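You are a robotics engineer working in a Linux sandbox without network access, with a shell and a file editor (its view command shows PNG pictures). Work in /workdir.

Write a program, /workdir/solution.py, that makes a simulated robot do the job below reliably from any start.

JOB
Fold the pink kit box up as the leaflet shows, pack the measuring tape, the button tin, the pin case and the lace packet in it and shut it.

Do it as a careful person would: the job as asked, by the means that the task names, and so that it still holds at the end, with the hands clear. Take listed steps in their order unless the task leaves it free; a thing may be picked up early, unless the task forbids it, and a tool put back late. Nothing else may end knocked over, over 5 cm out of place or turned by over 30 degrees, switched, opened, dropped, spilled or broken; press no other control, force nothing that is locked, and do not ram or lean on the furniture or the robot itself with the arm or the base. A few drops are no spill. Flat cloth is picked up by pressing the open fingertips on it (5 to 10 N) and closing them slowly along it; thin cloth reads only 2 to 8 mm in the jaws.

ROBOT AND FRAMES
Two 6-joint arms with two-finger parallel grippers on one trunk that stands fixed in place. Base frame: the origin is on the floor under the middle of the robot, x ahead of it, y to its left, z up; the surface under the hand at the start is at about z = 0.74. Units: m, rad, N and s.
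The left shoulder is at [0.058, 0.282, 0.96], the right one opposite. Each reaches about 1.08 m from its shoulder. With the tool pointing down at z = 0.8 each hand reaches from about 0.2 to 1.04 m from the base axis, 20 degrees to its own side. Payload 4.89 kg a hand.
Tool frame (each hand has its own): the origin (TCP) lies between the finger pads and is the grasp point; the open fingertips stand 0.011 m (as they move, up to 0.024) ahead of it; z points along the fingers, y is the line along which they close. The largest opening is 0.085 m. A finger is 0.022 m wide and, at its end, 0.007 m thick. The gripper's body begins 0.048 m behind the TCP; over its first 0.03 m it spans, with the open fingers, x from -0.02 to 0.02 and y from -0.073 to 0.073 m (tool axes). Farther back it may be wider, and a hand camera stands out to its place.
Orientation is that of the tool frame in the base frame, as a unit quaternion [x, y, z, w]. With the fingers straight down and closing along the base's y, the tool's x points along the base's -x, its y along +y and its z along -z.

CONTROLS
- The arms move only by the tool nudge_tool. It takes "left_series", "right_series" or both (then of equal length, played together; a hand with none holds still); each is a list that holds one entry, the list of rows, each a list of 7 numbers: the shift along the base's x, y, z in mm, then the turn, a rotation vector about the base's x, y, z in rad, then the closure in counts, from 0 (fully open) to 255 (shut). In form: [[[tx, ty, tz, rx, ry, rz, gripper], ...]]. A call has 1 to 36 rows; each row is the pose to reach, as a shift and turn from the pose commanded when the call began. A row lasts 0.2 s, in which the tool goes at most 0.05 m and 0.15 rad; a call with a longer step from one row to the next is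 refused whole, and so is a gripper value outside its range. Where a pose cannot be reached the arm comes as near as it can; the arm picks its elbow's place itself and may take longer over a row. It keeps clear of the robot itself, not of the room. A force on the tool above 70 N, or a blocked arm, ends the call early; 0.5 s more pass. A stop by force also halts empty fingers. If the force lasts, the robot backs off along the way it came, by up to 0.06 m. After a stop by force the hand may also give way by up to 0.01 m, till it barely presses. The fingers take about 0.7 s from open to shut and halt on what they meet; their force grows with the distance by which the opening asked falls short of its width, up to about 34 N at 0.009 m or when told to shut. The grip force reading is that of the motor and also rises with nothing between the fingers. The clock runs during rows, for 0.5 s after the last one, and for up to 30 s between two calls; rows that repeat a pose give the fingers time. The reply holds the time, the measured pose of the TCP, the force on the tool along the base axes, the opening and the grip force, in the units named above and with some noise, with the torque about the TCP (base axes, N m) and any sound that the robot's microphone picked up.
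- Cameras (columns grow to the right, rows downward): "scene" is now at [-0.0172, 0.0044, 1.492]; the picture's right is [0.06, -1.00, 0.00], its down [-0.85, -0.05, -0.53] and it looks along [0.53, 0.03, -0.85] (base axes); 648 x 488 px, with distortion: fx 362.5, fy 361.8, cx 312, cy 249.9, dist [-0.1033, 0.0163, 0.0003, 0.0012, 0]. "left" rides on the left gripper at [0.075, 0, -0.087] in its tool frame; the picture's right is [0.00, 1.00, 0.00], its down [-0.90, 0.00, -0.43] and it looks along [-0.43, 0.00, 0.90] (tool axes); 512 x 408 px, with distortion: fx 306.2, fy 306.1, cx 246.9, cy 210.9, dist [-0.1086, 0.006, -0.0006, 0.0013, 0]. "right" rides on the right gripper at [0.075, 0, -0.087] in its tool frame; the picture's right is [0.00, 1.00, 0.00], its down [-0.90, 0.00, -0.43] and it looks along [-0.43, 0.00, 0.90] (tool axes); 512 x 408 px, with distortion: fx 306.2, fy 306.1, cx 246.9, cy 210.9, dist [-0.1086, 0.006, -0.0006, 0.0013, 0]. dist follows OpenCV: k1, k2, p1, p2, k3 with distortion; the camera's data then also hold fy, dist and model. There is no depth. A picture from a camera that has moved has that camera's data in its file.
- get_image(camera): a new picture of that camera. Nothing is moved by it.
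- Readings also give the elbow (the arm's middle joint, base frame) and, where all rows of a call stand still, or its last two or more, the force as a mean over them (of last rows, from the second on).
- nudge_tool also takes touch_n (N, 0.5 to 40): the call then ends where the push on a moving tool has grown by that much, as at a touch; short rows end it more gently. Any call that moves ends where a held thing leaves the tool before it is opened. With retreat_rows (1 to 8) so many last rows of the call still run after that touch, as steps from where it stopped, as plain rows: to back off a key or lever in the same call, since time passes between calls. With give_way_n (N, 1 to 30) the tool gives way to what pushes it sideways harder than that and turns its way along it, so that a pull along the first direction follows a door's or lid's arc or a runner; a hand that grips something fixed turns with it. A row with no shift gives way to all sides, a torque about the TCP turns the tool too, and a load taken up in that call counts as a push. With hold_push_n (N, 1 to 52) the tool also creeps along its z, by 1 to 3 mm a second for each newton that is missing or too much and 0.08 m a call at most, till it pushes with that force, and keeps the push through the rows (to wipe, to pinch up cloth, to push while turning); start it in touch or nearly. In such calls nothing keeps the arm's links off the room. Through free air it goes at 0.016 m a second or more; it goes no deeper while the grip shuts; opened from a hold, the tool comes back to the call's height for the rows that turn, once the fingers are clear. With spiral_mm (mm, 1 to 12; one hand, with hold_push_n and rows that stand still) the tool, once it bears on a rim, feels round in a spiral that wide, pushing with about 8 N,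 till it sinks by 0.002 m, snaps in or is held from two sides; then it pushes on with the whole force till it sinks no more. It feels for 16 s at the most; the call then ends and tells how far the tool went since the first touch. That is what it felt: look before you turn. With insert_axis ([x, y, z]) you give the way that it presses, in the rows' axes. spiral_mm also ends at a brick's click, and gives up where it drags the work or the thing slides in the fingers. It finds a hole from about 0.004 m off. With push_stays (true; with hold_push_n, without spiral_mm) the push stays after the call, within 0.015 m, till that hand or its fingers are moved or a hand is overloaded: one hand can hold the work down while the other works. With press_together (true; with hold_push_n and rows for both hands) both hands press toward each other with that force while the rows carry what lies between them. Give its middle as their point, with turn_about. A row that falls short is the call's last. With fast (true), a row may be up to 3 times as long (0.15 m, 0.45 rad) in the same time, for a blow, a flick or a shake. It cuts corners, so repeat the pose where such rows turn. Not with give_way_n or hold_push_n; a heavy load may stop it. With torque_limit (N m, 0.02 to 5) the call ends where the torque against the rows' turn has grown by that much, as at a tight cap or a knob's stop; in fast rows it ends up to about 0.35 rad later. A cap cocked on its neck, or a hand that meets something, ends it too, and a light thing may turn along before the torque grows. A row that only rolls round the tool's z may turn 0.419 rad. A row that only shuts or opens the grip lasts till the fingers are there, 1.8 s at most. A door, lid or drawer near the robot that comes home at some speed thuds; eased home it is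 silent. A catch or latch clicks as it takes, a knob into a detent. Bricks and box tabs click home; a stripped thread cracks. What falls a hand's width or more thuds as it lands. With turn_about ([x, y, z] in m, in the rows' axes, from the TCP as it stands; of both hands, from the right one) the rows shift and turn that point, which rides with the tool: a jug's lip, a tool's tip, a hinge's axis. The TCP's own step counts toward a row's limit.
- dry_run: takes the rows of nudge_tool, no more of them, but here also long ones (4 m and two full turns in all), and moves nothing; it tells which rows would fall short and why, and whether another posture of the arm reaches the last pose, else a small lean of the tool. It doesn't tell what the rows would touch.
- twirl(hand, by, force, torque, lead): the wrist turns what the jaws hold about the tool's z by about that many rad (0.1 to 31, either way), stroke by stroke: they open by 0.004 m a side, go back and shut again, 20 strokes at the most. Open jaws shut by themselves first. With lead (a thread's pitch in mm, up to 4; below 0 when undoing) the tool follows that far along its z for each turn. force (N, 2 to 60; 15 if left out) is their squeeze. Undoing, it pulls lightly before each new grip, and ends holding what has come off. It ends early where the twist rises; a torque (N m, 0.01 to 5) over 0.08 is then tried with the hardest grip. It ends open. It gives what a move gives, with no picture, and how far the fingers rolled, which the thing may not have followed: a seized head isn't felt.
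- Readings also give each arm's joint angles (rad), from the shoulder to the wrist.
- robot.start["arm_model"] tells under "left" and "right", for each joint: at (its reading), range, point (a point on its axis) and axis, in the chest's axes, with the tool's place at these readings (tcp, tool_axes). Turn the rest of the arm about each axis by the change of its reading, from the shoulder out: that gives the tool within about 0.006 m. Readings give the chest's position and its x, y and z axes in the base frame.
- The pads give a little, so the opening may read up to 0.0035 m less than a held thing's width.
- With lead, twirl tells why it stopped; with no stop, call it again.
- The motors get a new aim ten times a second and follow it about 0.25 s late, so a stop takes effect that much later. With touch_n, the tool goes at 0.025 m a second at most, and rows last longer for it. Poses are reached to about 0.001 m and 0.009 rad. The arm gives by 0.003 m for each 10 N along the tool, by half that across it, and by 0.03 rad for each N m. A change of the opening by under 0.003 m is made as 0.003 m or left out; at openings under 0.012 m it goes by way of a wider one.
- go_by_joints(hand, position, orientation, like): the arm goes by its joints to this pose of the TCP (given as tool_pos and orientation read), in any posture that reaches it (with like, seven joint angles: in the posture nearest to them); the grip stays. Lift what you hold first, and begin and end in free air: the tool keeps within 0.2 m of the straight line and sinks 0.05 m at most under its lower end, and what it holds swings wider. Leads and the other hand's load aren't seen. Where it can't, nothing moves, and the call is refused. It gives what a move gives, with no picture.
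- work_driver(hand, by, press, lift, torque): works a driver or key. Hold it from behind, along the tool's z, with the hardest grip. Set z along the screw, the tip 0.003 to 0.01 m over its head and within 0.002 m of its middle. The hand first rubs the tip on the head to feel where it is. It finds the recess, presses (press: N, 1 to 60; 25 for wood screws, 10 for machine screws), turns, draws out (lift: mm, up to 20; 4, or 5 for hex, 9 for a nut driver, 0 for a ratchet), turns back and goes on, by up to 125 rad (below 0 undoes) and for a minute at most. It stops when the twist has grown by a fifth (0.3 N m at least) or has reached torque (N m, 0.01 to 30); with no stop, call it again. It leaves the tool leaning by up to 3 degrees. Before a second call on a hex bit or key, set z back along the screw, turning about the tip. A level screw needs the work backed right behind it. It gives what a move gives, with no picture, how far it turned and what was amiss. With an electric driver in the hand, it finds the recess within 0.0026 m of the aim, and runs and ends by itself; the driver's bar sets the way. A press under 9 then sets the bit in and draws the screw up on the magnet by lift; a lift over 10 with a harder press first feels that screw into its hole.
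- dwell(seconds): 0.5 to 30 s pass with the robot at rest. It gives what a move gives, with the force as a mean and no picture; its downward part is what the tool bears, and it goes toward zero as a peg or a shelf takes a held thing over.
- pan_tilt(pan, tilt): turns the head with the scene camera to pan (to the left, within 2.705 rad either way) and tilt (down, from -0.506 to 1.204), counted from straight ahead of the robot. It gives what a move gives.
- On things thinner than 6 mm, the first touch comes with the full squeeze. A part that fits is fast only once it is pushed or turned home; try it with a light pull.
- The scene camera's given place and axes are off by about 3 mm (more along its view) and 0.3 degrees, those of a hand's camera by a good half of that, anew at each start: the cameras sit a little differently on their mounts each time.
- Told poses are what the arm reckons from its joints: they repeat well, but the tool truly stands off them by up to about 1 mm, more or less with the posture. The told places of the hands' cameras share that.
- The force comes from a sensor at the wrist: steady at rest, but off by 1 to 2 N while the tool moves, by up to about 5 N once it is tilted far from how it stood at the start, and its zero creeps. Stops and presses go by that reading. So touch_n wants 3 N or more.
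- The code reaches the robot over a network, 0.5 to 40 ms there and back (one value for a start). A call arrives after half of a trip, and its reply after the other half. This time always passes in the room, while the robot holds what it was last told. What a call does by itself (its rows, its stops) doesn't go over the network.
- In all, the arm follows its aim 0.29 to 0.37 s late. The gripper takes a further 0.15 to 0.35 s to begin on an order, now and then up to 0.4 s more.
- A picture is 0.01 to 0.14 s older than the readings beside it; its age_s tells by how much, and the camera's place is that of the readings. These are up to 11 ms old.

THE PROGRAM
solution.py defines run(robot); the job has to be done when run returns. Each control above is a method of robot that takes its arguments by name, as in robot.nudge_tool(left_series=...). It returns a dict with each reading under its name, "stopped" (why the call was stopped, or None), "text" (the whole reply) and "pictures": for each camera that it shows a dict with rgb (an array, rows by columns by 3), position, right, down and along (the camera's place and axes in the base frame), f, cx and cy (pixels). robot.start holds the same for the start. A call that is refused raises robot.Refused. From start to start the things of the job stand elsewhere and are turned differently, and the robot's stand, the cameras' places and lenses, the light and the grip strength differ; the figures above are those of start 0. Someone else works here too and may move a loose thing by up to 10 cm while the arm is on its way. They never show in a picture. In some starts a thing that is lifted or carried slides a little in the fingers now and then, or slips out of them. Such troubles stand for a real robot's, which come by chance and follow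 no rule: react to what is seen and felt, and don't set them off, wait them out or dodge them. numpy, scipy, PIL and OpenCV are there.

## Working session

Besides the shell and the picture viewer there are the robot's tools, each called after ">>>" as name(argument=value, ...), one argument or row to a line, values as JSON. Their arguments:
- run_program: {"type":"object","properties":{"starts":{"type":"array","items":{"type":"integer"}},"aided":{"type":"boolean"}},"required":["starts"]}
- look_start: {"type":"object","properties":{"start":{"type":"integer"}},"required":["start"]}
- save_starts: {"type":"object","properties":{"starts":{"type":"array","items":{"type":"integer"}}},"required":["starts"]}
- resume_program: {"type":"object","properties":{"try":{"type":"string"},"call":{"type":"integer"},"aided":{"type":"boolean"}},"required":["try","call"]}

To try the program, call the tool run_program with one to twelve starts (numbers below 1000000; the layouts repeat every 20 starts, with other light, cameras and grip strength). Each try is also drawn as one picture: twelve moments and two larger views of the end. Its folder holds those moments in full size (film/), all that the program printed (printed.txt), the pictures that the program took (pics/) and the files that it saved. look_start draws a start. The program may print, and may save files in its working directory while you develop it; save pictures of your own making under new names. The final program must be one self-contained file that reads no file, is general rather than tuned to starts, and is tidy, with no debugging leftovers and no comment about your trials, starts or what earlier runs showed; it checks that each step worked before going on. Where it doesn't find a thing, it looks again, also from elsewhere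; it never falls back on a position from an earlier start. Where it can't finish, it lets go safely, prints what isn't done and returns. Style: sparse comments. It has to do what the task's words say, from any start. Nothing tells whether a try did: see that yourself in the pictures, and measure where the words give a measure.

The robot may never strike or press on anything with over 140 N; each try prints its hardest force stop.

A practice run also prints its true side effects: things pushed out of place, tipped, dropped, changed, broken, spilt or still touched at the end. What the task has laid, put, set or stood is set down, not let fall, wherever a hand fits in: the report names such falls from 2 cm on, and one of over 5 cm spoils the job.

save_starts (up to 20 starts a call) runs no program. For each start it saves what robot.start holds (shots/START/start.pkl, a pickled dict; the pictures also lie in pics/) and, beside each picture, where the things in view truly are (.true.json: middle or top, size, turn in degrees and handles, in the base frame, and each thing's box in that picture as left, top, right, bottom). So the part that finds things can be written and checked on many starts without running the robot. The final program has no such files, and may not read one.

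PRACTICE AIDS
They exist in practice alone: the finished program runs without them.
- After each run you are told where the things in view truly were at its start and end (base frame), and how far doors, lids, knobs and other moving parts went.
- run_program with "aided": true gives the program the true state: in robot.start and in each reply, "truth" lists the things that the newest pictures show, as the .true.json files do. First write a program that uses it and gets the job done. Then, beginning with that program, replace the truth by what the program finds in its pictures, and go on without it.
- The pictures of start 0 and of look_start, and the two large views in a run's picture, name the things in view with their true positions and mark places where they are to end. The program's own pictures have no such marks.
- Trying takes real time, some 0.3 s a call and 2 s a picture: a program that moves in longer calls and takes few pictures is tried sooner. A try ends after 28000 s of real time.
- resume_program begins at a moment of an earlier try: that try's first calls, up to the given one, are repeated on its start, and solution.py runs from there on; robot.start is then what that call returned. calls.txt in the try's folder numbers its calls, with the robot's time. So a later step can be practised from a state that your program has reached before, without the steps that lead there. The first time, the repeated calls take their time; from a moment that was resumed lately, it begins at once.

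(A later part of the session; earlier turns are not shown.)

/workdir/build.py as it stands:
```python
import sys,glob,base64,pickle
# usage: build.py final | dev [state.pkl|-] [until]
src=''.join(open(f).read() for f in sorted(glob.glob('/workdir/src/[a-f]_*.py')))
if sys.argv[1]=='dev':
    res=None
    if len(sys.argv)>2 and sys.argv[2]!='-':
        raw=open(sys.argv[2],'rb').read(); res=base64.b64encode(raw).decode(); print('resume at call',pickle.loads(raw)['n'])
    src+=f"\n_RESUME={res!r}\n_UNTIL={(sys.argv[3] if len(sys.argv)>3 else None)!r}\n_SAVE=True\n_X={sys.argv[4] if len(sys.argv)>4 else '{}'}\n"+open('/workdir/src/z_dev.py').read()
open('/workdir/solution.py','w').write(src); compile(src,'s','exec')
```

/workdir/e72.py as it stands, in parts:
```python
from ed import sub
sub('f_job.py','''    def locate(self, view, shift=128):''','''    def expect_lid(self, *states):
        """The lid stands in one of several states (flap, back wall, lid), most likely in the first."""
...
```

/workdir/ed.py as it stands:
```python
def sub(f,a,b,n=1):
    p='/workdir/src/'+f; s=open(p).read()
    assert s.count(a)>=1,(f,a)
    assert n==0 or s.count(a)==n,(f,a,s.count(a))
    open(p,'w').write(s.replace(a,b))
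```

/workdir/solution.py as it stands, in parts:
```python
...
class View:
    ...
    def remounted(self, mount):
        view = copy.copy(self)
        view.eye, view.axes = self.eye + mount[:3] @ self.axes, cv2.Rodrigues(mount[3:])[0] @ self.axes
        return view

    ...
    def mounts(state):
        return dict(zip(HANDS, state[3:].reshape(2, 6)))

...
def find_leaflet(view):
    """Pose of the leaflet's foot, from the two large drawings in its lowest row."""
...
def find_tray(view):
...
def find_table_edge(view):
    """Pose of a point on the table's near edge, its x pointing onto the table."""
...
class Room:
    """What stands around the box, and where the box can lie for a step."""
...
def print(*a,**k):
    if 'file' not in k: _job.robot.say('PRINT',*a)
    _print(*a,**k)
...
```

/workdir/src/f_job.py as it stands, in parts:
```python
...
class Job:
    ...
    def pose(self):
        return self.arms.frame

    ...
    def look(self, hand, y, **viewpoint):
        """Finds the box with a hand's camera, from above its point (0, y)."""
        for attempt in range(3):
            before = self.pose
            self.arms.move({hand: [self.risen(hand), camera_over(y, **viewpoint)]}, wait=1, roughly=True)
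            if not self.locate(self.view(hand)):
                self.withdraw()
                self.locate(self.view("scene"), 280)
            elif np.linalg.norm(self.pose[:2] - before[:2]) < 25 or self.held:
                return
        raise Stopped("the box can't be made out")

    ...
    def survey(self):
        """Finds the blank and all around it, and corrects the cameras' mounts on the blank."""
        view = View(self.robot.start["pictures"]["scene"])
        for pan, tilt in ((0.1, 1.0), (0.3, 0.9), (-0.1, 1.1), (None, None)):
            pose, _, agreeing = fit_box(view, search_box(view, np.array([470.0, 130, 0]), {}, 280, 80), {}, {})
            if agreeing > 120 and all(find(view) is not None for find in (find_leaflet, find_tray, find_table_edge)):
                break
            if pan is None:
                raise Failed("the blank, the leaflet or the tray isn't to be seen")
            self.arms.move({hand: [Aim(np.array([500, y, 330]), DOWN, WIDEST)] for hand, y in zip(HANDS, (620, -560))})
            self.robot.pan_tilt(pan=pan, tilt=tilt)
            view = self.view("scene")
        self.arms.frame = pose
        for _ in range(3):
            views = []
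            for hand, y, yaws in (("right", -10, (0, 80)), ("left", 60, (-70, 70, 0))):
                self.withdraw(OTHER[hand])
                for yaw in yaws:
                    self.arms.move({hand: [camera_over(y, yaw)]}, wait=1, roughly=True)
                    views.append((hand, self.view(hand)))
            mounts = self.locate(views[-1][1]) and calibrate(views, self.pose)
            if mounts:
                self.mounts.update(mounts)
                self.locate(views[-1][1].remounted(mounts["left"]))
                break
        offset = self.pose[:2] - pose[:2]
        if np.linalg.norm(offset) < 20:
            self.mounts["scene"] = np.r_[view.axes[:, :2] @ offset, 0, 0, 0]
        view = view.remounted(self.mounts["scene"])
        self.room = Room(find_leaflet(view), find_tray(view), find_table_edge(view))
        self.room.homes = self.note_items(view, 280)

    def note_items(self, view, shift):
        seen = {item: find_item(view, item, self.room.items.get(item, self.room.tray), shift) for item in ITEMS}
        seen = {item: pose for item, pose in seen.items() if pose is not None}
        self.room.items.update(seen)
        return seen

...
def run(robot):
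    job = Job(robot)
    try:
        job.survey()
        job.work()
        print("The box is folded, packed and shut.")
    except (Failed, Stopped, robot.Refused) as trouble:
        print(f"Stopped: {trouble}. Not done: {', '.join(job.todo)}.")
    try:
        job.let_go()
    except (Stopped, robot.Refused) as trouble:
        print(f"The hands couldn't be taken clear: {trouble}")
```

View /workdir/pics/t14.png

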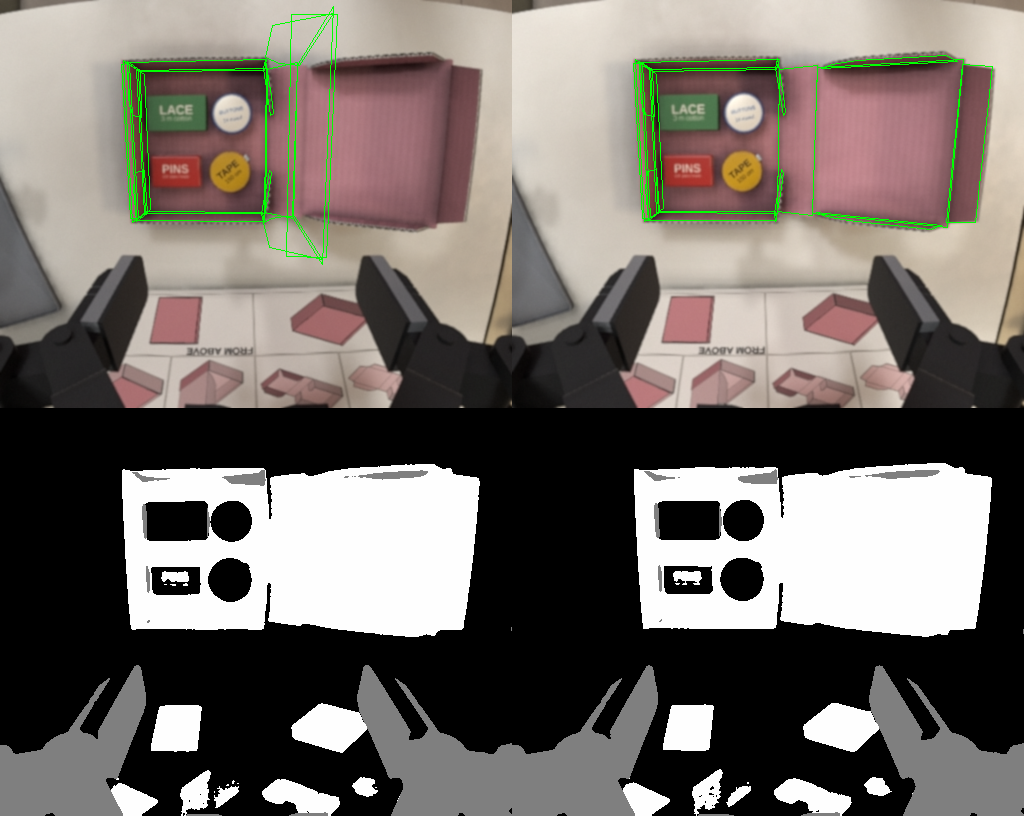

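```bash
cd /workdir && cat > e73.py <<'EOF'
from ed import sub
sub('f_job.py','''            if agreeing > 120 and all(find(view) is not None for find in (find_leaflet, find_tray, find_table_edge)):
''','''            around = [find(view) for find in (find_leaflet, find_tray, find_table_edge)]
            if agreeing > 120 and all(place is not None for place in around):
''')
sub('f_job.py','''        offset = self.pose[:2] - pose[:2]
        if np.linalg.norm(offset) < 20:
            self.mounts["scene"] = np.r_[view.axes[:, :2] @ offset, 0, 0, 0]
        view = view.remounted(self.mounts["scene"])
        self.room = Room(find_leaflet(view), find_tray(view), find_table_edge(view))
        self.room.homes = self.note_items(view, 280)
''','''        offset = self.pose[:2] - pose[:2]
        offset *= np.linalg.norm(offset) < 20
        self.mounts["scene"] = np.r_[view.axes[:, :2] @ offset, 0, 0, 0]
        self.room = Room(*(place + [*offset, 0] for place in around))
        self.room.homes = self.note_items(view.remounted(self.mounts["scene"]), 280)
''')
sub('f_job.py','''    except (Failed, Stopped, robot.Refused) as trouble:
''','''    except Exception as trouble:
''')
EOF
python e73.py && python build.py final && awk 'length>120' solution.py | head; python -m pyflakes solution.py 2>&1 | head; python - <<'EOF'
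import ast,re,collections
s=open('/workdir/solution.py').read(); t=ast.parse(s)
names=[n.name for n in ast.walk(t) if isinstance(n,(ast.FunctionDef,ast.ClassDef))]+[x.id for n in t.body if isinstance(n,ast.Assign) for x in n.targets]+[a.asname or a.name for n in t.body if isinstance(n,(ast.Import,ast.ImportFrom)) for a in n.names]
print([n for n in names if len(re.findall(r'\b'+n+r'\b',s))<2])
for f in ast.walk(t):
    if isinstance(f,ast.FunctionDef):
        used={n.id for n in ast.walk(f) if isinstance(n,ast.Name) and isinstance(n.ctx,ast.Load)}
        st={n.id for n in ast.walk(f) if isinstance(n,ast.Name) and isinstance(n.ctx,ast.Store)}|{a.arg for a in f.args.args}
        u=st-used-{'_','self'}
        if u: print(f.name,u)
EOF
wc solution.py; grep -n '#' solution.py
```

```text
python3.13: No module named pyflakes
[]
look {'attempt'}
 1428  8305 69753 solution.py
66:# ---------------------------------------------------------------- the blank
121:# ---------------------------------------------------------------- seeing
141:        # Where red is clipped, only the lack of green tells pink from white.
474:# ---------------------------------------------------------------- moving
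576:                # Card that slides off the fingertips counts as a thing let go.
678:# ---------------------------------------------------------------- finding room
680:# What a step asks of the box's place, as points of the box frame: (point, distance) to keep from the
681:# left arm's foot, points that a hand must reach before the trunk, points to be free, points on the table.
806:# ---------------------------------------------------------------- the job
821:    # -- looking
911:    # -- hands
977:    # -- folding
1049:            # The ears can wedge the side where it was bent to.
1088:                # The sweep drags the side outward, and the front wall needs it upright.
1108:                # Once rolled, the wall springs back to a low arch.
1134:                # The foot's snapping over the floor can jolt the other hand off its push.
1209:    # -- packing
1323:    # -- shutting
1333:            # A lid that has been bent is limp at its crease, so only a low push raises the back wall.
1372:    # -- the whole
```

```bash
cd /workdir && python - <<'EOF'
from ed import sub
sub('f_job.py','''        for attempt in range(3):
            before''','''        for _ in range(3):
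            before''')
EOF
python build.py final
```

```text
(no output)
```

>>> run_program(
  starts=[100,101,102,103,104,105,106,107,108,109],
)

```text
start 100: the program ran to its end; ended at 540 s after 274 calls; force stops 0; side effects: none; picture: runs/073_start100/film.png
truly, at the start (base frame, m): pink kit box middle [0.457, 0.212, 0.741], turned 5.0 degrees; measuring tape middle [0.346, -0.138, 0.752], turned -74.0 degrees; pink kit box inside top [0.456, 0.214, 0.743], turned 5.0 degrees; button tin middle [0.424, -0.147, 0.754], turned -102.0 degrees; pin case middle [0.498, -0.147, 0.753], turned -90.0 degrees; lace packet middle [0.572, -0.154, 0.752], turned -97.0 degrees; notions tray middle [0.46, -0.146, 0.745], turned -94.0 degrees; folded yellow t-shirt middle [0.612, -0.445, 0.771], turned -89.0 degrees; folded yellow t-shirt middle [0.622, -0.441, 0.75], turned -91.0 degrees; pink kit box right back ear middle [0.562, 0.327, 0.741], turned to 0.0 degrees (shut 90.0, open 0.0); box leaflet middle [0.796, 0.115, 0.873], turned -98.0 degrees; pink kit box right lid wing middle [0.543, 0.43, 0.741], turned to 0.0 degrees (shut 90.0, open 0.0); pink kit box right side middle [0.572, 0.222, 0.741], turned to 0.0 degrees (shut 90.0, open 0.0); pink kit box back wall middle [0.447, 0.317, 0.741], turned to -0.0 degrees (shut 90.0, open 0.0); pink kit box inner wall middle [0.471, 0.053, 0.741], turned to -0.0 degrees (shut 90.0, open 0.0); pink kit box lid middle [0.438, 0.418, 0.741], turned to 0.0 degrees (shut 90.0, open 0.0)
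truly, at the end (base frame, m): pink kit box middle [0.514, 0.187, 0.741], turned 0.0 degrees; pink kit box inside top [0.514, 0.188, 0.743], turned 0.0 degrees; notions tray middle [0.46, -0.146, 0.745], turned -94.0 degrees; pink kit box wall top middle [0.514, 0.108, 0.79], turned to 87.8 degrees (shut 90.0, open 0.0); pink kit box back wall middle [0.514, 0.269, 0.766], turned to 87.5 degrees (shut 90.0, open 0.0); pink kit box front wall middle [0.514, 0.105, 0.766], turned to 89.4 degrees (shut 90.0, open 0.0); pink kit box inner wall middle [0.514, 0.112, 0.766], turned to 91.3 degrees (shut 90.0, open 0.0); pink kit box left back ear middle [0.449, 0.265, 0.766], turned to 89.4 degrees (shut 90.0, open 0.0); pink kit box lid flap middle [0.514, 0.116, 0.766], turned to 85.8 degrees (shut 90.0, open 0.0); thumb nut middle [0.59, 0.667, 0.75], turned -90.0 degrees; pink kit box left front ear middle [0.451, 0.108, 0.766], turned to 89.6 degrees (shut 90.0, open 0.0); crank grip middle [0.648, 0.675, 0.762], turned -90.0 degrees; thumb nut middle [0.557, 0.713, 0.75], turned -90.0 degrees; pink kit box lid middle [0.514, 0.194, 0.788], turned to 93.9 degrees (shut 90.0, open 0.0); winding cone middle [0.708, 0.687, 0.786], turned -90.0 degrees; pink kit box left lid wing middle [0.428, 0.191, 0.769], turned to 95.2 degrees (shut 90.0, open 0.0)
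truly, parts that move: pink kit box right back ear turns from 90 (shut) to 0 (open) degrees: 0 at the start, -27.9 to 158.3 on the way, 89.4 at the end; pink kit box right lid wing turns from 90 (shut) to 0 (open) degrees: 0 at the start, 0 to 167.7 on the way, 95.7 at the end; pink kit box right side turns from 90 (shut) to 0 (open) degrees: 0 at the start, 0 to 146.7 on the way, 89.6 at the end; pink kit box back wall turns from 90 (shut) to 0 (open) degrees: -0 at the start, -0.2 to 90.5 on the way, 87.5 at the end; pink kit box inner wall turns from 90 (shut) to 0 (open) degrees: -0 at the start, -0 to 106.6 on the way, 91.3 at the end; pink kit box lid turns from 90 (shut) to 0 (open) degrees: 0 at the start, -0.2 to 93.9 on the way, 93.9 at the end; pink kit box lid flap turns from 90 (shut) to 0 (open) degrees: 0 at the start, 0 to 118.6 on the way, 85.8 at the end; pink kit box left lid wing turns from 90 (shut) to 0 (open) degrees: 0 at the start, 0 to 166.6 on the way, 95.2 at the end
button tin: the button tin isn't between the fingers
The box is folded, packed and shut.

start 101: the program ran to its end; ended at 570 s after 290 calls; force stops 0; side effects: none; picture: runs/073_start101/film.png
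truly, at the start (base frame, m): pink kit box middle [0.393, 0.154, 0.741], turned 17.0 degrees; measuring tape middle [0.358, -0.151, 0.752], turned -69.0 degrees; pink kit box inside top [0.393, 0.156, 0.743], turned 17.0 degrees; button tin middle [0.437, -0.153, 0.754], turned -97.0 degrees; pin case middle [0.511, -0.146, 0.753], turned -85.0 degrees; lace packet middle [0.585, -0.147, 0.752], turned -92.0 degrees; box leaflet middle [0.697, 0.197, 0.873], turned -75.0 degrees; pink kit box right side middle [0.504, 0.188, 0.741], turned to 0.0 degrees (shut 90.0, open 0.0); pink kit box right front ear middle [0.536, 0.085, 0.741], turned to -0.0 degrees (shut 90.0, open 0.0); pink kit box right back ear middle [0.473, 0.289, 0.741], turned to 0.0 degrees (shut 90.0, open 0.0); notions tray middle [0.473, -0.149, 0.745], turned -89.0 degrees; folded yellow t-shirt middle [0.612, -0.445, 0.771], turned -89.0 degrees; pink kit box front wall middle [0.425, 0.053, 0.741], turned to -0.0 degrees (shut 90.0, open 0.0); folded yellow t-shirt middle [0.622, -0.441, 0.75], turned -91.0 degrees; pink kit box wall top middle [0.433, 0.027, 0.741], turned to -0.0 degrees (shut 90.0, open 0.0); pink kit box back wall middle [0.362, 0.255, 0.741], turned to -0.0 degrees (shut 90.0, open 0.0)
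truly, at the end (base frame, m): pink kit box middle [0.433, 0.102, 0.741], turned 0.0 degrees; pink kit box inside top [0.433, 0.103, 0.743], turned 0.0 degrees; notions tray middle [0.473, -0.149, 0.745], turned -89.0 degrees; pink kit box wall top middle [0.434, 0.023, 0.79], turned to 88.4 degrees (shut 90.0, open 0.0); pink kit box back wall middle [0.433, 0.184, 0.766], turned to 87.5 degrees (shut 90.0, open 0.0); pink kit box front wall middle [0.434, 0.02, 0.766], turned to 89.4 degrees (shut 90.0, open 0.0); pink kit box inner wall middle [0.434, 0.027, 0.766], turned to 90.8 degrees (shut 90.0, open 0.0); pink kit box lid flap middle [0.434, 0.031, 0.765], turned to 85.5 degrees (shut 90.0, open 0.0); pink kit box left front ear middle [0.371, 0.023, 0.766], turned to 89.6 degrees (shut 90.0, open 0.0); pink kit box left back ear middle [0.368, 0.18, 0.766], turned to 89.4 degrees (shut 90.0, open 0.0); box leaflet middle [0.697, 0.197, 0.873], turned -75.0 degrees; pink kit box lid middle [0.433, 0.109, 0.787], turned to 94.2 degrees (shut 90.0, open 0.0); pink kit box right lid wing middle [0.518, 0.106, 0.769], turned to 95.4 degrees (shut 90.0, open 0.0); folded yellow t-shirt middle [0.612, -0.445, 0.771], turned -89.0 degrees; pink kit box right side middle [0.525, 0.102, 0.766], turned to 89.7 degrees (shut 90.0, open 0.0); folded yellow t-shirt middle [0.622, -0.441, 0.75], turned -91.0 degrees
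truly, parts that move: pink kit box right side turns from 90 (shut) to 0 (open) degrees: 0 at the start, 0 to 147.6 on the way, 89.7 at the end; pink kit box right front ear turns from 90 (shut) to 0 (open) degrees: -0 at the start, -31.4 to 153.3 on the way, 89.6 at the end; pink kit box right back ear turns from 90 (shut) to 0 (open) degrees: 0 at the start, -31.4 to 154.4 on the way, 89.4 at the end; pink kit box front wall turns from 90 (shut) to 0 (open) degrees: -0 at the start, -0 to 90.5 on the way, 89.4 at the end; pink kit box wall top turns from 90 (shut) to 0 (open) degrees: -0 at the start, -0 to 97 on the way, 88.4 at the end; pink kit box back wall turns from 90 (shut) to 0 (open) degrees: -0 at the start, -0.2 to 90.5 on the way, 87.5 at the end; pink kit box right lid wing turns from 90 (shut) to 0 (open) degrees: 0 at the start, 0 to 167 on the way, 95.4 at the end; pink kit box lid turns from 90 (shut) to 0 (open) degrees: -0 at the start, -0.2 to 94.2 on the way, 94.2 at the end
The box is folded, packed and shut.

start 102: the program ran to its end; ended at 510 s after 260 calls; force stops 0; side effects: none; picture: runs/073_start102/film.png
truly, at the start (base frame, m): pink kit box middle [0.421, 0.128, 0.741], turned 0.0 degrees; measuring tape middle [0.529, -0.19, 0.752], turned 110.0 degrees; pink kit box inside top [0.421, 0.13, 0.743], turned 0.0 degrees; button tin middle [0.45, -0.187, 0.754], turned 82.0 degrees; pin case middle [0.376, -0.191, 0.753], turned 94.0 degrees; lace packet middle [0.302, -0.189, 0.752], turned 87.0 degrees; box leaflet middle [0.721, 0.085, 0.873], turned -100.0 degrees; pink kit box right side middle [0.536, 0.128, 0.741], turned to 0.0 degrees (shut 90.0, open 0.0); pink kit box right front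 ear middle [0.536, 0.021, 0.741], turned to -0.0 degrees (shut 90.0, open 0.0); pink kit box right back ear middle [0.536, 0.233, 0.741], turned to 0.0 degrees (shut 90.0, open 0.0); folded yellow t-shirt middle [0.562, -0.494, 0.771], turned -89.0 degrees; folded yellow t-shirt middle [0.572, -0.49, 0.75], turned -91.0 degrees; pink kit box front wall middle [0.42, 0.022, 0.741], turned to -0.0 degrees (shut 90.0, open 0.0); pink kit box back wall middle [0.421, 0.234, 0.741], turned to -0.0 degrees (shut 90.0, open 0.0); pink kit box wall top middle [0.42, -0.005, 0.741], turned to -0.0 degrees (shut 90.0, open 0.0); yellow t-shirt middle [0.846, -0.497, 0.78], its own corners (two of the hem, then the upper outer ends) [[0.829, -0.543, 0.749], [0.833, -0.477, 0.749], [0.828, -0.411, 0.749], [0.886, -0.557, 0.749]], the middle of its top edge [0.838, -0.456, 0.782], 19% lying open
truly, at the end (base frame, m): pink kit box middle [0.486, 0.084, 0.741], turned 0.0 degrees; pink kit box inside top [0.486, 0.085, 0.743], turned 0.0 degrees; notions tray middle [0.414, -0.19, 0.745], turned 90.0 degrees; pink kit box wall top middle [0.486, 0.005, 0.79], turned to 88.6 degrees (shut 90.0, open 0.0); pink kit box back wall middle [0.486, 0.166, 0.766], turned to 87.5 degrees (shut 90.0, open 0.0); pink kit box front wall middle [0.486, 0.002, 0.766], turned to 89.4 degrees (shut 90.0, open 0.0); pink kit box inner wall middle [0.486, 0.009, 0.766], turned to 90.5 degrees (shut 90.0, open 0.0); pink kit box left back ear middle [0.422, 0.162, 0.766], turned to 89.4 degrees (shut 90.0, open 0.0); pink kit box lid flap middle [0.486, 0.013, 0.767], turned to 86.0 degrees (shut 90.0, open 0.0); pink kit box left front ear middle [0.423, 0.005, 0.766], turned to 89.6 degrees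 (shut 90.0, open 0.0); thumb nut middle [0.54, 0.617, 0.75], turned -90.0 degrees; pink kit box lid middle [0.486, 0.091, 0.788], turned to 93.6 degrees (shut 90.0, open 0.0); crank grip middle [0.598, 0.625, 0.762], turned -90.0 degrees; folded yellow t-shirt middle [0.562, -0.494, 0.771], turned -89.0 degrees; pink kit box left lid wing middle [0.401, 0.088, 0.77], turned to 94.7 degrees (shut 90.0, open 0.0); pink kit box right lid wing middle [0.572, 0.088, 0.77], turned to 94.7 degrees (shut 90.0, open 0.0)
truly, parts that move: pink kit box right side turns from 90 (shut) to 0 (open) degrees: 0 at the start, 0 to 146.6 on the way, 89.6 at the end; pink kit box right front ear turns from 90 (shut) to 0 (open) degrees: -0 at the start, -27.9 to 156 on the way, 89.6 at the end; pink kit box right back ear turns from 90 (shut) to 0 (open) degrees: 0 at the start, -27.9 to 157.7 on the way, 89.4 at the end; pink kit box front wall turns from 90 (shut) to 0 (open) degrees: -0 at the start, -0 to 90.5 on the way, 89.4 at the end; pink kit box back wall turns from 90 (shut) to 0 (open) degrees: -0 at the start, -0.3 to 90.5 on the way, 87.5 at the end; pink kit box wall top turns from 90 (shut) to 0 (open) degrees: -0 at the start, -0 to 97 on the way, 88.6 at the end; pink kit box lid flap turns from 90 (shut) to 0 (open) degrees: 0 at the start, 0 to 117.9 on the way, 86 at the end; pink kit box lid turns from 90 (shut) to 0 (open) degrees: 0 at the start, -0.2 to 93.6 on the way, 93.6 at the end
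The box is folded, packed and shut.

start 103: the program ran to its end; ended at 491 s after 257 calls; force stops 0; side effects: none; picture: runs/073_start103/film.png
truly, at the start (base frame, m): pink kit box middle [0.458, 0.141, 0.741], turned -8.0 degrees; measuring tape middle [0.609, -0.17, 0.752], turned 117.0 degrees; pink kit box inside top [0.459, 0.142, 0.743], turned -8.0 degrees; button tin middle [0.53, -0.177, 0.754], turned 89.0 degrees; pin case middle [0.457, -0.191, 0.753], turned 101.0 degrees; lace packet middle [0.384, -0.198, 0.752], turned 94.0 degrees; folded yellow t-shirt middle [0.662, -0.494, 0.771], turned -89.0 degrees; notions tray middle [0.495, -0.184, 0.745], turned 97.0 degrees; pink kit box right back ear middle [0.588, 0.228, 0.741], turned to 0.0 degrees (shut 90.0, open 0.0); pink kit box right side middle [0.573, 0.124, 0.741], turned to 0.0 degrees (shut 90.0, open 0.0); pink kit box back wall middle [0.474, 0.245, 0.741], turned to -0.0 degrees (shut 90.0, open 0.0); folded yellow t-shirt middle [0.672, -0.49, 0.75], turned -91.0 degrees; pink kit box right lid wing middle [0.593, 0.332, 0.741], turned to 0.0 degrees (shut 90.0, open 0.0); pink kit box lid middle [0.488, 0.345, 0.741], turned to 0.0 degrees (shut 90.0, open 0.0); pink kit box right front ear middle [0.557, 0.018, 0.741], turned to -0.0 degrees (shut 90.0, open 0.0); pink kit box front wall middle [0.443, 0.036, 0.741], turned to -0.0 degrees (shut 90.0, open 0.0)
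truly, at the end (base frame, m): pink kit box middle [0.498, 0.119, 0.741], turned -1.0 degrees; pink kit box inside top [0.498, 0.121, 0.743], turned -1.0 degrees; notions tray middle [0.495, -0.184, 0.745], turned 97.0 degrees; pink kit box wall top middle [0.497, 0.041, 0.79], turned to 88.5 degrees (shut 90.0, open 0.0); pink kit box front wall middle [0.497, 0.038, 0.766], turned to 89.4 degrees (shut 90.0, open 0.0); pink kit box back wall middle [0.499, 0.202, 0.766], turned to 87.5 degrees (shut 90.0, open 0.0); pink kit box inner wall middle [0.497, 0.045, 0.766], turned to 90.7 degrees (shut 90.0, open 0.0); pink kit box lid flap middle [0.498, 0.049, 0.764], turned to 85.0 degrees (shut 90.0, open 0.0); pink kit box left back ear middle [0.435, 0.199, 0.766], turned to 89.4 degrees (shut 90.0, open 0.0); pink kit box left front ear middle [0.435, 0.042, 0.766], turned to 89.6 degrees (shut 90.0, open 0.0); thumb nut middle [0.64, 0.617, 0.75], turned -90.0 degrees; pink kit box lid middle [0.498, 0.127, 0.787], turned to 94.7 degrees (shut 90.0, open 0.0); thumb nut middle [0.607, 0.663, 0.75], turned -90.0 degrees; crank grip middle [0.698, 0.625, 0.762], turned -90.0 degrees; pink kit box left lid wing middle [0.413, 0.125, 0.768], turned to 95.9 degrees (shut 90.0, open 0.0); pink kit box right lid wing middle [0.584, 0.123, 0.768], turned to 95.1 degrees (shut 90.0, open 0.0)
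truly, parts that move: pink kit box right back ear turns from 90 (shut) to 0 (open) degrees: 0 at the start, -27.9 to 156.4 on the way, 89.4 at the end; pink kit box right side turns from 90 (shut) to 0 (open) degrees: 0 at the start, 0 to 146.6 on the way, 89.6 at the end; pink kit box back wall turns from 90 (shut) to 0 (open) degrees: -0 at the start, -0.2 to 90.5 on the way, 87.5 at the end; pink kit box right lid wing turns from 90 (shut) to 0 (open) degrees: 0 at the start, 0 to 166.3 on the way, 95.1 at the end; pink kit box lid turns from 90 (shut) to 0 (open) degrees: 0 at the start, -0.2 to 94.7 on the way, 94.7 at the end; pink kit box right front ear turns from 90 (shut) to 0 (open) degrees: -0 at the start, -27.9 to 155.4 on the way, 89.6 at the end; pink kit box front wall turns from 90 (shut) to 0 (open) degrees: -0 at the start, -0 to 90.6 on the way, 89.4 at the end; pink kit box lid flap turns from 90 (shut) to 0 (open) degrees: 0 at the start, 0 to 117.3 on the way, 85 at the end
The box is folded, packed and shut.

start 104: the program ran to its end; ended at 547 s after 290 calls; force stops 0; side effects: none; picture: runs/073_start104/film.png
truly, at the start (base frame, m): pink kit box middle [0.455, 0.122, 0.741], turned 0.0 degrees; measuring tape middle [0.574, -0.25, 0.752], turned 100.0 degrees; pink kit box inside top [0.455, 0.124, 0.743], turned 0.0 degrees; button tin middle [0.496, -0.233, 0.754], turned 72.0 degrees; pin case middle [0.423, -0.225, 0.753], turned 84.0 degrees; lace packet middle [0.35, -0.21, 0.752], turned 77.0 degrees; box leaflet middle [0.699, 0.117, 0.873], turned -91.0 degrees; folded yellow t-shirt middle [0.562, -0.494, 0.771], turned -89.0 degrees; notions tray middle [0.46, -0.23, 0.745], turned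 80.0 degrees; folded yellow t-shirt middle [0.572, -0.49, 0.75], turned -91.0 degrees; pink kit box right side middle [0.571, 0.123, 0.741], turned to 0.0 degrees (shut 90.0, open 0.0); pink kit box right front ear middle [0.571, 0.015, 0.741], turned to -0.0 degrees (shut 90.0, open 0.0); pink kit box front wall middle [0.455, 0.017, 0.741], turned to -0.0 degrees (shut 90.0, open 0.0); pink kit box right back ear middle [0.57, 0.228, 0.741], turned to 0.0 degrees (shut 90.0, open 0.0); pink kit box wall top middle [0.455, -0.011, 0.741], turned to -0.0 degrees (shut 90.0, open 0.0); pink kit box inner wall middle [0.455, -0.038, 0.741], turned to 0.0 degrees (shut 90.0, open 0.0)
truly, at the end (base frame, m): pink kit box middle [0.474, 0.053, 0.741], turned -1.0 degrees; pink kit box inside top [0.474, 0.055, 0.743], turned -1.0 degrees; notions tray middle [0.46, -0.23, 0.745], turned 80.0 degrees; pink kit box wall top middle [0.473, -0.025, 0.79], turned to 87.8 degrees (shut 90.0, open 0.0); pink kit box back wall middle [0.476, 0.136, 0.766], turned to 87.5 degrees (shut 90.0, open 0.0); pink kit box front wall middle [0.473, -0.029, 0.766], turned to 89.4 degrees (shut 90.0, open 0.0); pink kit box inner wall middle [0.473, -0.021, 0.766], turned to 91.4 degrees (shut 90.0, open 0.0); pink kit box left back ear middle [0.411, 0.133, 0.766], turned to 89.4 degrees (shut 90.0, open 0.0); pink kit box lid flap middle [0.473, -0.017, 0.765], turned to 85.5 degrees (shut 90.0, open 0.0); pink kit box left front ear middle [0.41, -0.024, 0.766], turned to 89.6 degrees (shut 90.0, open 0.0); pink kit box lid middle [0.474, 0.06, 0.787], turned to 94.1 degrees (shut 90.0, open 0.0); folded yellow t-shirt middle [0.562, -0.494, 0.771], turned -89.0 degrees; box leaflet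 middle [0.699, 0.117, 0.873], turned -91.0 degrees; folded yellow t-shirt middle [0.572, -0.49, 0.75], turned -91.0 degrees; thumb nut middle [0.54, 0.617, 0.75], turned -90.0 degrees; pink kit box left lid wing middle [0.388, 0.059, 0.769], turned to 93.3 degrees (shut 90.0, open 0.0)
truly, parts that move: pink kit box right side turns from 90 (shut) to 0 (open) degrees: 0 at the start, 0 to 146.7 on the way, 89.6 at the end; pink kit box right front ear turns from 90 (shut) to 0 (open) degrees: -0 at the start, -27.9 to 154.5 on the way, 89.6 at the end; pink kit box front wall turns from 90 (shut) to 0 (open) degrees: -0 at the start, -0 to 90.5 on the way, 89.4 at the end; pink kit box right back ear turns from 90 (shut) to 0 (open) degrees: 0 at the start, -27.9 to 155.5 on the way, 89.4 at the end; pink kit box wall top turns from 90 (shut) to 0 (open) degrees: -0 at the start, -0 to 96.7 on the way, 87.8 at the end; pink kit box inner wall turns from 90 (shut) to 0 (open) degrees: 0 at the start, 0 to 107.4 on the way, 91.4 at the end; pink kit box lid flap turns from 90 (shut) to 0 (open) degrees: 0 at the start, 0 to 117.4 on the way, 85.5 at the end; pink kit box lid turns from 90 (shut) to 0 (open) degrees: 0 at the start, -0.2 to 94.1 on the way, 94.1 at the end
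pin case: the pin case isn't between the fingers
The box is folded, packed and shut.

start 105: the program ran to its end; ended at 588 s after 316 calls; force stops 1, the hardest at 70 N; side effects: none; picture: runs/073_start105/film.png
truly, at the start (base frame, m): pink kit box middle [0.405, 0.154, 0.741], turned -3.0 degrees; measuring tape middle [0.554, -0.152, 0.752], turned 102.0 degrees; pink kit box inside top [0.405, 0.156, 0.743], turned -3.0 degrees; button tin middle [0.476, -0.138, 0.754], turned 74.0 degrees; pin case middle [0.402, -0.132, 0.753], turned 86.0 degrees; lace packet middle [0.329, -0.119, 0.752], turned 79.0 degrees; box leaflet middle [0.686, 0.246, 0.873], turned -98.0 degrees; yellow t-shirt middle [0.846, -0.397, 0.78], its own corners (two of the hem, then the upper outer ends) [[0.829, -0.443, 0.749], [0.833, -0.377, 0.749], [0.828, -0.311, 0.749], [0.886, -0.457, 0.749]], the middle of its top edge [0.838, -0.356, 0.782], 19% lying open; finishing basket middle [0.843, -0.395, 0.777], turned -90.0 degrees; folded yellow t-shirt middle [0.562, -0.394, 0.771], turned -89.0 degrees; pink kit box right back ear middle [0.526, 0.253, 0.741], turned to 0.0 degrees (shut 90.0, open 0.0); folded yellow t-shirt middle [0.572, -0.39, 0.75], turned -91.0 degrees; pink kit box right lid wing middle [0.522, 0.357, 0.741], turned to 0.0 degrees (shut 90.0, open 0.0); pink kit box right side middle [0.52, 0.148, 0.741], turned to 0.0 degrees (shut 90.0, open 0.0); pink kit box back wall middle [0.411, 0.26, 0.741], turned to -0.0 degrees (shut 90.0, open 0.0); pink kit box lid middle [0.417, 0.36, 0.741], turned to 0.0 degrees (shut 90.0, open 0.0)
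truly, at the end (base frame, m): pink kit box middle [0.37, 0.223, 0.741], turned -31.0 degrees; pink kit box inside top [0.371, 0.225, 0.743], turned -31.0 degrees; notions tray middle [0.44, -0.135, 0.745], turned 82.0 degrees; pink kit box left back ear middle [0.355, 0.324, 0.766], turned to 89.4 degrees (shut 90.0, open 0.0); pink kit box back wall middle [0.413, 0.294, 0.766], turned to 87.5 degrees (shut 90.0, open 0.0); thumb nut middle [0.54, 0.717, 0.75], turned -90.0 degrees; pink kit box wall top middle [0.329, 0.156, 0.79], turned to 81.8 degrees (shut 90.0, open 0.0); pink kit box right side middle [0.449, 0.176, 0.766], turned to 89.4 degrees (shut 90.0, open 0.0); pink kit box right lid wing middle [0.445, 0.183, 0.769], turned to 94.8 degrees (shut 90.0, open 0.0); crank grip middle [0.598, 0.725, 0.762], turned -90.0 degrees; pink kit box front wall middle [0.328, 0.153, 0.766], turned to 89.5 degrees (shut 90.0, open 0.0); pink kit box inner wall middle [0.331, 0.159, 0.767], turned to 97.3 degrees (shut 90.0, open 0.0); thumb nut middle [0.507, 0.763, 0.75], turned -90.0 degrees; pink kit box lid flap middle [0.334, 0.163, 0.766], turned to 85.9 degrees (shut 90.0, open 0.0); winding cone middle [0.658, 0.737, 0.786], turned -90.0 degrees; pink kit box lid middle [0.374, 0.229, 0.788], turned to 93.8 degrees (shut 90.0, open 0.0)
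truly, parts that move: pink kit box right back ear turns from 90 (shut) to 0 (open) degrees: 0 at the start, -27.9 to 154.7 on the way, 89.4 at the end; pink kit box right lid wing turns from 90 (shut) to 0 (open) degrees: 0 at the start, 0 to 166.3 on the way, 94.8 at the end; pink kit box right side turns from 90 (shut) to 0 (open) degrees: 0 at the start, 0 to 146.6 on the way, 89.4 at the end; pink kit box back wall turns from 90 (shut) to 0 (open) degrees: -0 at the start, -0.2 to 90.5 on the way, 87.5 at the end; pink kit box lid turns from 90 (shut) to 0 (open) degrees: 0 at the start, -0.2 to 93.8 on the way, 93.8 at the end; pink kit box lid flap turns from 90 (shut) to 0 (open) degrees: 0 at the start, 0 to 116.3 on the way, 85.9 at the end; pink kit box left lid wing turns from 90 (shut) to 0 (open) degrees: 0 at the start, 0 to 166.5 on the way, 94.9 at the end; pink kit box front wall turns from 90 (shut) to 0 (open) degrees: -0 at the start, -0 to 90.6 on the way, 89.5 at the end
The box is folded, packed and shut.

start 106: the program ran to its end; ended at 501 s after 252 calls; force stops 0; side effects: none; picture: runs/073_start106/film.png
truly, at the start (base frame, m): pink kit box middle [0.525, 0.062, 0.741], turned 21.0 degrees; measuring tape middle [0.435, -0.268, 0.752], turned -68.0 degrees; pink kit box inside top [0.524, 0.064, 0.743], turned 21.0 degrees; button tin middle [0.514, -0.268, 0.754], turned -96.0 degrees; pin case middle [0.588, -0.261, 0.753], turned -84.0 degrees; lace packet middle [0.662, -0.26, 0.752], turned -91.0 degrees; folded yellow t-shirt middle [0.662, -0.494, 0.771], turned -89.0 degrees; folded yellow t-shirt middle [0.672, -0.49, 0.75], turned -91.0 degrees; pink kit box right side middle [0.633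, 0.103, 0.741], turned to 0.0 degrees (shut 90.0, open 0.0); pink kit box right front ear middle [0.671, 0.003, 0.741], turned to -0.0 degrees (shut 90.0, open 0.0); box leaflet middle [0.825, 0.073, 0.873], turned -104.0 degrees; pink kit box front wall middle [0.562, -0.037, 0.741], turned to -0.0 degrees (shut 90.0, open 0.0); pink kit box wall top middle [0.572, -0.062, 0.741], turned to -0.0 degrees (shut 90.0, open 0.0); pink kit box right back ear middle [0.595, 0.202, 0.741], turned to 0.0 degrees (shut 90.0, open 0.0); pink kit box back wall middle [0.487, 0.161, 0.741], turned to -0.0 degrees (shut 90.0, open 0.0); pink kit box inner wall middle [0.582, -0.087, 0.741], turned to -0.0 degrees (shut 90.0, open 0.0)
truly, at the end (base frame, m): pink kit box middle [0.53, 0.057, 0.741], turned 0.0 degrees; pink kit box inside top [0.53, 0.059, 0.743], turned 0.0 degrees; notions tray middle [0.55, -0.264, 0.745], turned -88.0 degrees; pink kit box wall top middle [0.53, -0.021, 0.79], turned to 88.9 degrees (shut 90.0, open 0.0); pink kit box back wall middle [0.531, 0.14, 0.766], turned to 87.5 degrees (shut 90.0, open 0.0); pink kit box front wall middle [0.53, -0.025, 0.766], turned to 89.4 degrees (shut 90.0, open 0.0); pink kit box inner wall middle [0.53, -0.018, 0.766], turned to 90.3 degrees (shut 90.0, open 0.0); pink kit box left back ear middle [0.466, 0.136, 0.766], turned to 89.4 degrees (shut 90.0, open 0.0); pink kit box lid flap middle [0.53, -0.013, 0.765], turned to 85.5 degrees (shut 90.0, open 0.0); pink kit box left front ear middle [0.467, -0.021, 0.766], turned to 89.6 degrees (shut 90.0, open 0.0); pink kit box lid middle [0.53, 0.064, 0.787], turned to 94.2 degrees (shut 90.0, open 0.0); folded yellow t-shirt middle [0.662, -0.494, 0.771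], turned -89.0 degrees; pink kit box left lid wing middle [0.445, 0.062, 0.769], turned to 95.5 degrees (shut 90.0, open 0.0); pink kit box right lid wing middle [0.616, 0.061, 0.769], turned to 94.0 degrees (shut 90.0, open 0.0); folded yellow t-shirt middle [0.672, -0.49, 0.75], turned -91.0 degrees; pink kit box left side middle [0.439, 0.058, 0.766], turned to 89.7 degrees (shut 90.0, open 0.0)
truly, parts that move: pink kit box right side turns from 90 (shut) to 0 (open) degrees: 0 at the start, 0 to 146.6 on the way, 89.7 at the end; pink kit box right front ear turns from 90 (shut) to 0 (open) degrees: -0 at the start, -27.9 to 155.5 on the way, 89.6 at the end; pink kit box front wall turns from 90 (shut) to 0 (open) degrees: -0 at the start, -0 to 90.6 on the way, 89.4 at the end; pink kit box wall top turns from 90 (shut) to 0 (open) degrees: -0 at the start, -0 to 96.9 on the way, 88.9 at the end; pink kit box right back ear turns from 90 (shut) to 0 (open) degrees: 0 at the start, -27.9 to 156.7 on the way, 89.4 at the end; pink kit box back wall turns from 90 (shut) to 0 (open) degrees: -0 at the start, -0.2 to 90.5 on the way, 87.5 at the end; pink kit box inner wall turns from 90 (shut) to 0 (open) degrees: -0 at the start, -0 to 107.2 on the way, 90.3 at the end; pink kit box right lid wing turns from 90 (shut) to 0 (open) degrees: 0 at the start, 0 to 164.3 on the way, 94 at the end
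The box is folded, packed and shut.

start 107: the program ran to its end; ended at 528 s after 273 calls; force stops 0; side effects: none; picture: runs/073_start107/film.png
truly, at the start (base frame, m): pink kit box middle [0.466, 0.174, 0.741], turned -18.0 degrees; measuring tape middle [0.682, -0.144, 0.752], turned 116.0 degrees; pink kit box inside top [0.467, 0.176, 0.743], turned -18.0 degrees; button tin middle [0.603, -0.148, 0.754], turned 88.0 degrees; pin case middle [0.53, -0.16, 0.753], turned 100.0 degrees; lace packet middle [0.456, -0.166, 0.752], turned 93.0 degrees; folded yellow t-shirt middle [0.612, -0.444, 0.771], turned -89.0 degrees; box leaflet middle [0.758, 0.195, 0.873], turned -100.0 degrees; folded yellow t-shirt middle [0.622, -0.44, 0.75], turned -91.0 degrees; pink kit box right lid wing middle [0.632, 0.341, 0.741], turned to 0.0 degrees (shut 90.0, open 0.0); pink kit box right back ear middle [0.609, 0.238, 0.741], turned to 0.0 degrees (shut 90.0, open 0.0); notions tray middle [0.568, -0.155, 0.745], turned 96.0 degrees; pink kit box lid middle [0.53, 0.37, 0.741], turned to 0.0 degrees (shut 90.0, open 0.0); pink kit box back wall middle [0.499, 0.275, 0.741], turned to -0.0 degrees (shut 90.0, open 0.0); pink kit box lid flap middle [0.56, 0.462, 0.741], turned to 0.0 degrees (shut 90.0, open 0.0); pink kit box right side middle [0.576, 0.138, 0.741], turned to 0.0 degrees (shut 90.0, open 0.0)
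truly, at the end (base frame, m): pink kit box middle [0.46, 0.171, 0.741], turned -13.0 degrees; pink kit box inside top [0.461, 0.173, 0.743], turned -13.0 degrees; notions tray middle [0.568, -0.155, 0.745], turned 96.0 degrees; pink kit box wall top middle [0.443, 0.094, 0.79], turned to 88.1 degrees (shut 90.0, open 0.0); pink kit box left back ear middle [0.414, 0.262, 0.766], turned to 89.4 degrees (shut 90.0, open 0.0); pink kit box back wall middle [0.478, 0.252, 0.766], turned to 87.5 degrees (shut 90.0, open 0.0); pink kit box front wall middle [0.443, 0.091, 0.766], turned to 89.4 degrees (shut 90.0, open 0.0); pink kit box inner wall middle [0.444, 0.098, 0.766], turned to 91.1 degrees (shut 90.0, open 0.0); pink kit box lid flap middle [0.445, 0.103, 0.766], turned to 85.8 degrees (shut 90.0, open 0.0); pink kit box left front ear middle [0.383, 0.108, 0.766], turned to 89.6 degrees (shut 90.0, open 0.0); thumb nut middle [0.59, 0.667, 0.75], turned -90.0 degrees; pink kit box lid middle [0.462, 0.178, 0.788], turned to 93.9 degrees (shut 90.0, open 0.0); pink kit box left lid wing middle [0.378, 0.194, 0.769], turned to 95.1 degrees (shut 90.0, open 0.0); thumb nut middle [0.557, 0.713, 0.75], turned -90.0 degrees; crank grip middle [0.648, 0.675, 0.762], turned -90.0 degrees; pink kit box right side middle [0.55, 0.151, 0.766], turned to 89.5 degrees (shut 90.0, open 0.0)
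truly, parts that move: pink kit box right lid wing turns from 90 (shut) to 0 (open) degrees: 0 at the start, 0 to 165.9 on the way, 94.8 at the end; pink kit box right back ear turns from 90 (shut) to 0 (open) degrees: 0 at the start, -27.9 to 156.6 on the way, 89.4 at the end; pink kit box lid turns from 90 (shut) to 0 (open) degrees: 0 at the start, -0.2 to 93.9 on the way, 93.9 at the end; pink kit box back wall turns from 90 (shut) to 0 (open) degrees: -0 at the start, -0.2 to 90.5 on the way, 87.5 at the end; pink kit box lid flap turns from 90 (shut) to 0 (open) degrees: 0 at the start, 0 to 116.7 on the way, 85.8 at the end; pink kit box right side turns from 90 (shut) to 0 (open) degrees: 0 at the start, 0 to 146.6 on the way, 89.5 at the end; pink kit box left lid wing turns from 90 (shut) to 0 (open) degrees: 0 at the start, 0 to 166.4 on the way, 95.1 at the end; pink kit box left back ear turns from 90 (shut) to 0 (open) degrees: 0 at the start, -43.4 to 158.5 on the way, 89.4 at the end
button tin: the button tin isn't between the fingers
The box is folded, packed and shut.

start 108: the program ran to its end; ended at 533 s after 277 calls; force stops 0; side effects: none; picture: runs/073_start108/film.png
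truly, at the start (base frame, m): pink kit box middle [0.33, 0.087, 0.741], turned 9.0 degrees; measuring tape middle [0.295, -0.192, 0.752], turned -72.0 degrees; pink kit box inside top [0.329, 0.089, 0.743], turned 9.0 degrees; button tin middle [0.374, -0.198, 0.754], turned -100.0 degrees; pin case middle [0.448, -0.196, 0.753], turned -88.0 degrees; lace packet middle [0.522, -0.201, 0.752], turned -95.0 degrees; box leaflet middle [0.739, 0.104, 0.873], turned -106.0 degrees; folded yellow t-shirt middle [0.562, -0.495, 0.771], turned -89.0 degrees; folded yellow t-shirt middle [0.572, -0.491, 0.75], turned -91.0 degrees; notions tray middle [0.41, -0.196, 0.745], turned -92.0 degrees; yellow t-shirt middle [0.845, -0.497, 0.78], its own corners (two of the hem, then the upper outer ends) [[0.829, -0.543, 0.749], [0.833, -0.478, 0.749], [0.828, -0.411, 0.749], [0.886, -0.558, 0.749]], the middle of its top edge [0.838, -0.456, 0.782], 19% lying open; pink kit box right side middle [0.444, 0.104, 0.741], turned to 0.0 degrees (shut 90.0, open 0.0); finishing basket middle [0.843, -0.495, 0.777], turned -90.0 degrees; pink kit box right back ear middle [0.428, 0.208, 0.741], turned to 0.0 degrees (shut 90.0, open 0.0); pink kit box right front ear middle [0.46, -0.002, 0.741], turned to -0.0 degrees (shut 90.0, open 0.0); pink kit box right lid wing middle [0.403, 0.31, 0.741], turned to 0.0 degrees (shut 90.0, open 0.0)
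truly, at the end (base frame, m): pink kit box middle [0.456, 0.105, 0.741], turned -12.0 degrees; pink kit box inside top [0.456, 0.106, 0.743], turned -12.0 degrees; notions tray middle [0.41, -0.196, 0.745], turned -92.0 degrees; pink kit box wall top middle [0.439, 0.028, 0.79], turned to 88.5 degrees (shut 90.0, open 0.0); pink kit box left back ear middle [0.409, 0.195, 0.766], turned to 89.5 degrees (shut 90.0, open 0.0); pink kit box back wall middle [0.473, 0.185, 0.766], turned to 87.4 degrees (shut 90.0, open 0.0); pink kit box front wall middle [0.438, 0.025, 0.766], turned to 89.4 degrees (shut 90.0, open 0.0); pink kit box inner wall middle [0.44, 0.031, 0.766], turned to 90.7 degrees (shut 90.0, open 0.0); pink kit box lid flap middle [0.441, 0.036, 0.768], turned to 86.3 degrees (shut 90.0, open 0.0); pink kit box left front ear middle [0.378, 0.041, 0.766], turned to 89.6 degrees (shut 90.0, open 0.0); thumb nut middle [0.54, 0.617, 0.75], turned -90.0 degrees; pink kit box lid middle [0.457, 0.111, 0.788], turned to 93.4 degrees (shut 90.0, open 0.0); crank grip middle [0.598, 0.625, 0.762], turned -90.0 degrees; pink kit box left lid wing middle [0.373, 0.127, 0.77], turned to 95.3 degrees (shut 90.0, open 0.0); pink kit box right side middle [0.545, 0.085, 0.766], turned to 89.7 degrees (shut 90.0, open 0.0); pink kit box right lid wing middle [0.54, 0.091, 0.77], turned to 94.2 degrees (shut 90.0, open 0.0)
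truly, parts that move: pink kit box right side turns from 90 (shut) to 0 (open) degrees: 0 at the start, 0 to 146.8 on the way, 89.7 at the end; pink kit box right back ear turns from 90 (shut) to 0 (open) degrees: 0 at the start, -28 to 156.2 on the way, 89.4 at the end; pink kit box right front ear turns from 90 (shut) to 0 (open) degrees: -0 at the start, -28.1 to 154.7 on the way, 89.6 at the end; pink kit box right lid wing turns from 90 (shut) to 0 (open) degrees: 0 at the start, 0 to 164.9 on the way, 94.2 at the end; pink kit box lid flap turns from 90 (shut) to 0 (open) degrees: 0 at the start, 0 to 117.6 on the way, 86.3 at the end; pink kit box lid turns from 90 (shut) to 0 (open) degrees: 0 at the start, -0.2 to 93.4 on the way, 93.4 at the end; pink kit box front wall turns from 90 (shut) to 0 (open) degrees: -0 at the start, -0 to 90.6 on the way, 89.4 at the end; pink kit box back wall turns from 90 (shut) to 0 (open) degrees: -0 at the start, -0.2 to 90.5 on the way, 87.4 at the end
lace packet: the lace packet isn't between the fingers
The box is folded, packed and shut.

start 109: the program ran to its end; ended at 492 s after 253 calls; force stops 0; side effects: none; picture: runs/073_start109/film.png
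truly, at the start (base frame, m): pink kit box middle [0.481, 0.084, 0.741], turned 13.0 degrees; measuring tape middle [0.405, -0.206, 0.752], turned -68.0 degrees; pink kit box inside top [0.481, 0.086, 0.743], turned 13.0 degrees; button tin middle [0.484, -0.206, 0.754], turned -96.0 degrees; pin case middle [0.558, -0.198, 0.753], turned -84.0 degrees; lace packet middle [0.632, -0.197, 0.752], turned -91.0 degrees; box leaflet middle [0.776, 0.156, 0.873], turned -97.0 degrees; folded yellow t-shirt middle [0.662, -0.494, 0.771], turned -89.0 degrees; folded yellow t-shirt middle [0.672, -0.49, 0.75], turned -91.0 degrees; pink kit box right side middle [0.594, 0.11, 0.741], turned to 0.0 degrees (shut 90.0, open 0.0); pink kit box right front ear middle [0.617, 0.005, 0.741], turned to -0.0 degrees (shut 90.0, open 0.0); pink kit box right back ear middle [0.57, 0.212, 0.741], turned to 0.0 degrees (shut 90.0, open 0.0); notions tray middle [0.52, -0.202, 0.745], turned -88.0 degrees; pink kit box front wall middle [0.504, -0.019, 0.741], turned to -0.0 degrees (shut 90.0, open 0.0); pink kit box back wall middle [0.458, 0.187, 0.741], turned to -0.0 degrees (shut 90.0, open 0.0); pink kit box wall top middle [0.51, -0.046, 0.741], turned to -0.0 degrees (shut 90.0, open 0.0)
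truly, at the end (base frame, m): pink kit box middle [0.494, 0.091, 0.741], turned 0.0 degrees; pink kit box inside top [0.494, 0.093, 0.743], turned 0.0 degrees; notions tray middle [0.52, -0.202, 0.745], turned -88.0 degrees; pink kit box wall top middle [0.494, 0.013, 0.79], turned to 88.9 degrees (shut 90.0, open 0.0); pink kit box back wall middle [0.494, 0.174, 0.766], turned to 87.5 degrees (shut 90.0, open 0.0); pink kit box front wall middle [0.494, 0.009, 0.766], turned to 89.4 degrees (shut 90.0, open 0.0); pink kit box inner wall middle [0.494, 0.016, 0.766], turned to 90.3 degrees (shut 90.0, open 0.0); pink kit box lid flap middle [0.494, 0.021, 0.767], turned to 85.9 degrees (shut 90.0, open 0.0); pink kit box left back ear middle [0.43, 0.17, 0.766], turned to 89.4 degrees (shut 90.0, open 0.0); pink kit box left front ear middle [0.431, 0.013, 0.766], turned to 89.6 degrees (shut 90.0, open 0.0); pink kit box lid middle [0.494, 0.098, 0.788], turned to 93.8 degrees (shut 90.0, open 0.0); thumb nut middle [0.64, 0.617, 0.75], turned -90.0 degrees; pink kit box left lid wing middle [0.409, 0.096, 0.769], turned to 96.1 degrees (shut 90.0, open 0.0); pink kit box right lid wing middle [0.579, 0.095, 0.769], turned to 95.0 degrees (shut 90.0, open 0.0); pink kit box left side middle [0.402, 0.091, 0.766], turned to 89.4 degrees (shut 90.0, open 0.0); pink kit box right side middle [0.586, 0.091, 0.766], turned to 89.6 degrees (shut 90.0, open 0.0)
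truly, parts that move: pink kit box right side turns from 90 (shut) to 0 (open) degrees: 0 at the start, 0 to 146.2 on the way, 89.6 at the end; pink kit box right front ear turns from 90 (shut) to 0 (open) degrees: -0 at the start, -27.9 to 155.5 on the way, 89.6 at the end; pink kit box right back ear turns from 90 (shut) to 0 (open) degrees: 0 at the start, -27.8 to 157.1 on the way, 89.4 at the end; pink kit box front wall turns from 90 (shut) to 0 (open) degrees: -0 at the start, -0 to 90.6 on the way, 89.4 at the end; pink kit box back wall turns from 90 (shut) to 0 (open) degrees: -0 at the start, -0.2 to 90.5 on the way, 87.5 at the end; pink kit box wall top turns from 90 (shut) to 0 (open) degrees: -0 at the start, -0 to 97 on the way, 88.9 at the end; pink kit box lid flap turns from 90 (shut) to 0 (open) degrees: 0 at the start, 0 to 118.2 on the way, 85.9 at the end; pink kit box right lid wing turns from 90 (shut) to 0 (open) degrees: 0 at the start, 0 to 165.8 on the way, 95 at the end
The box is folded, packed and shut.
```

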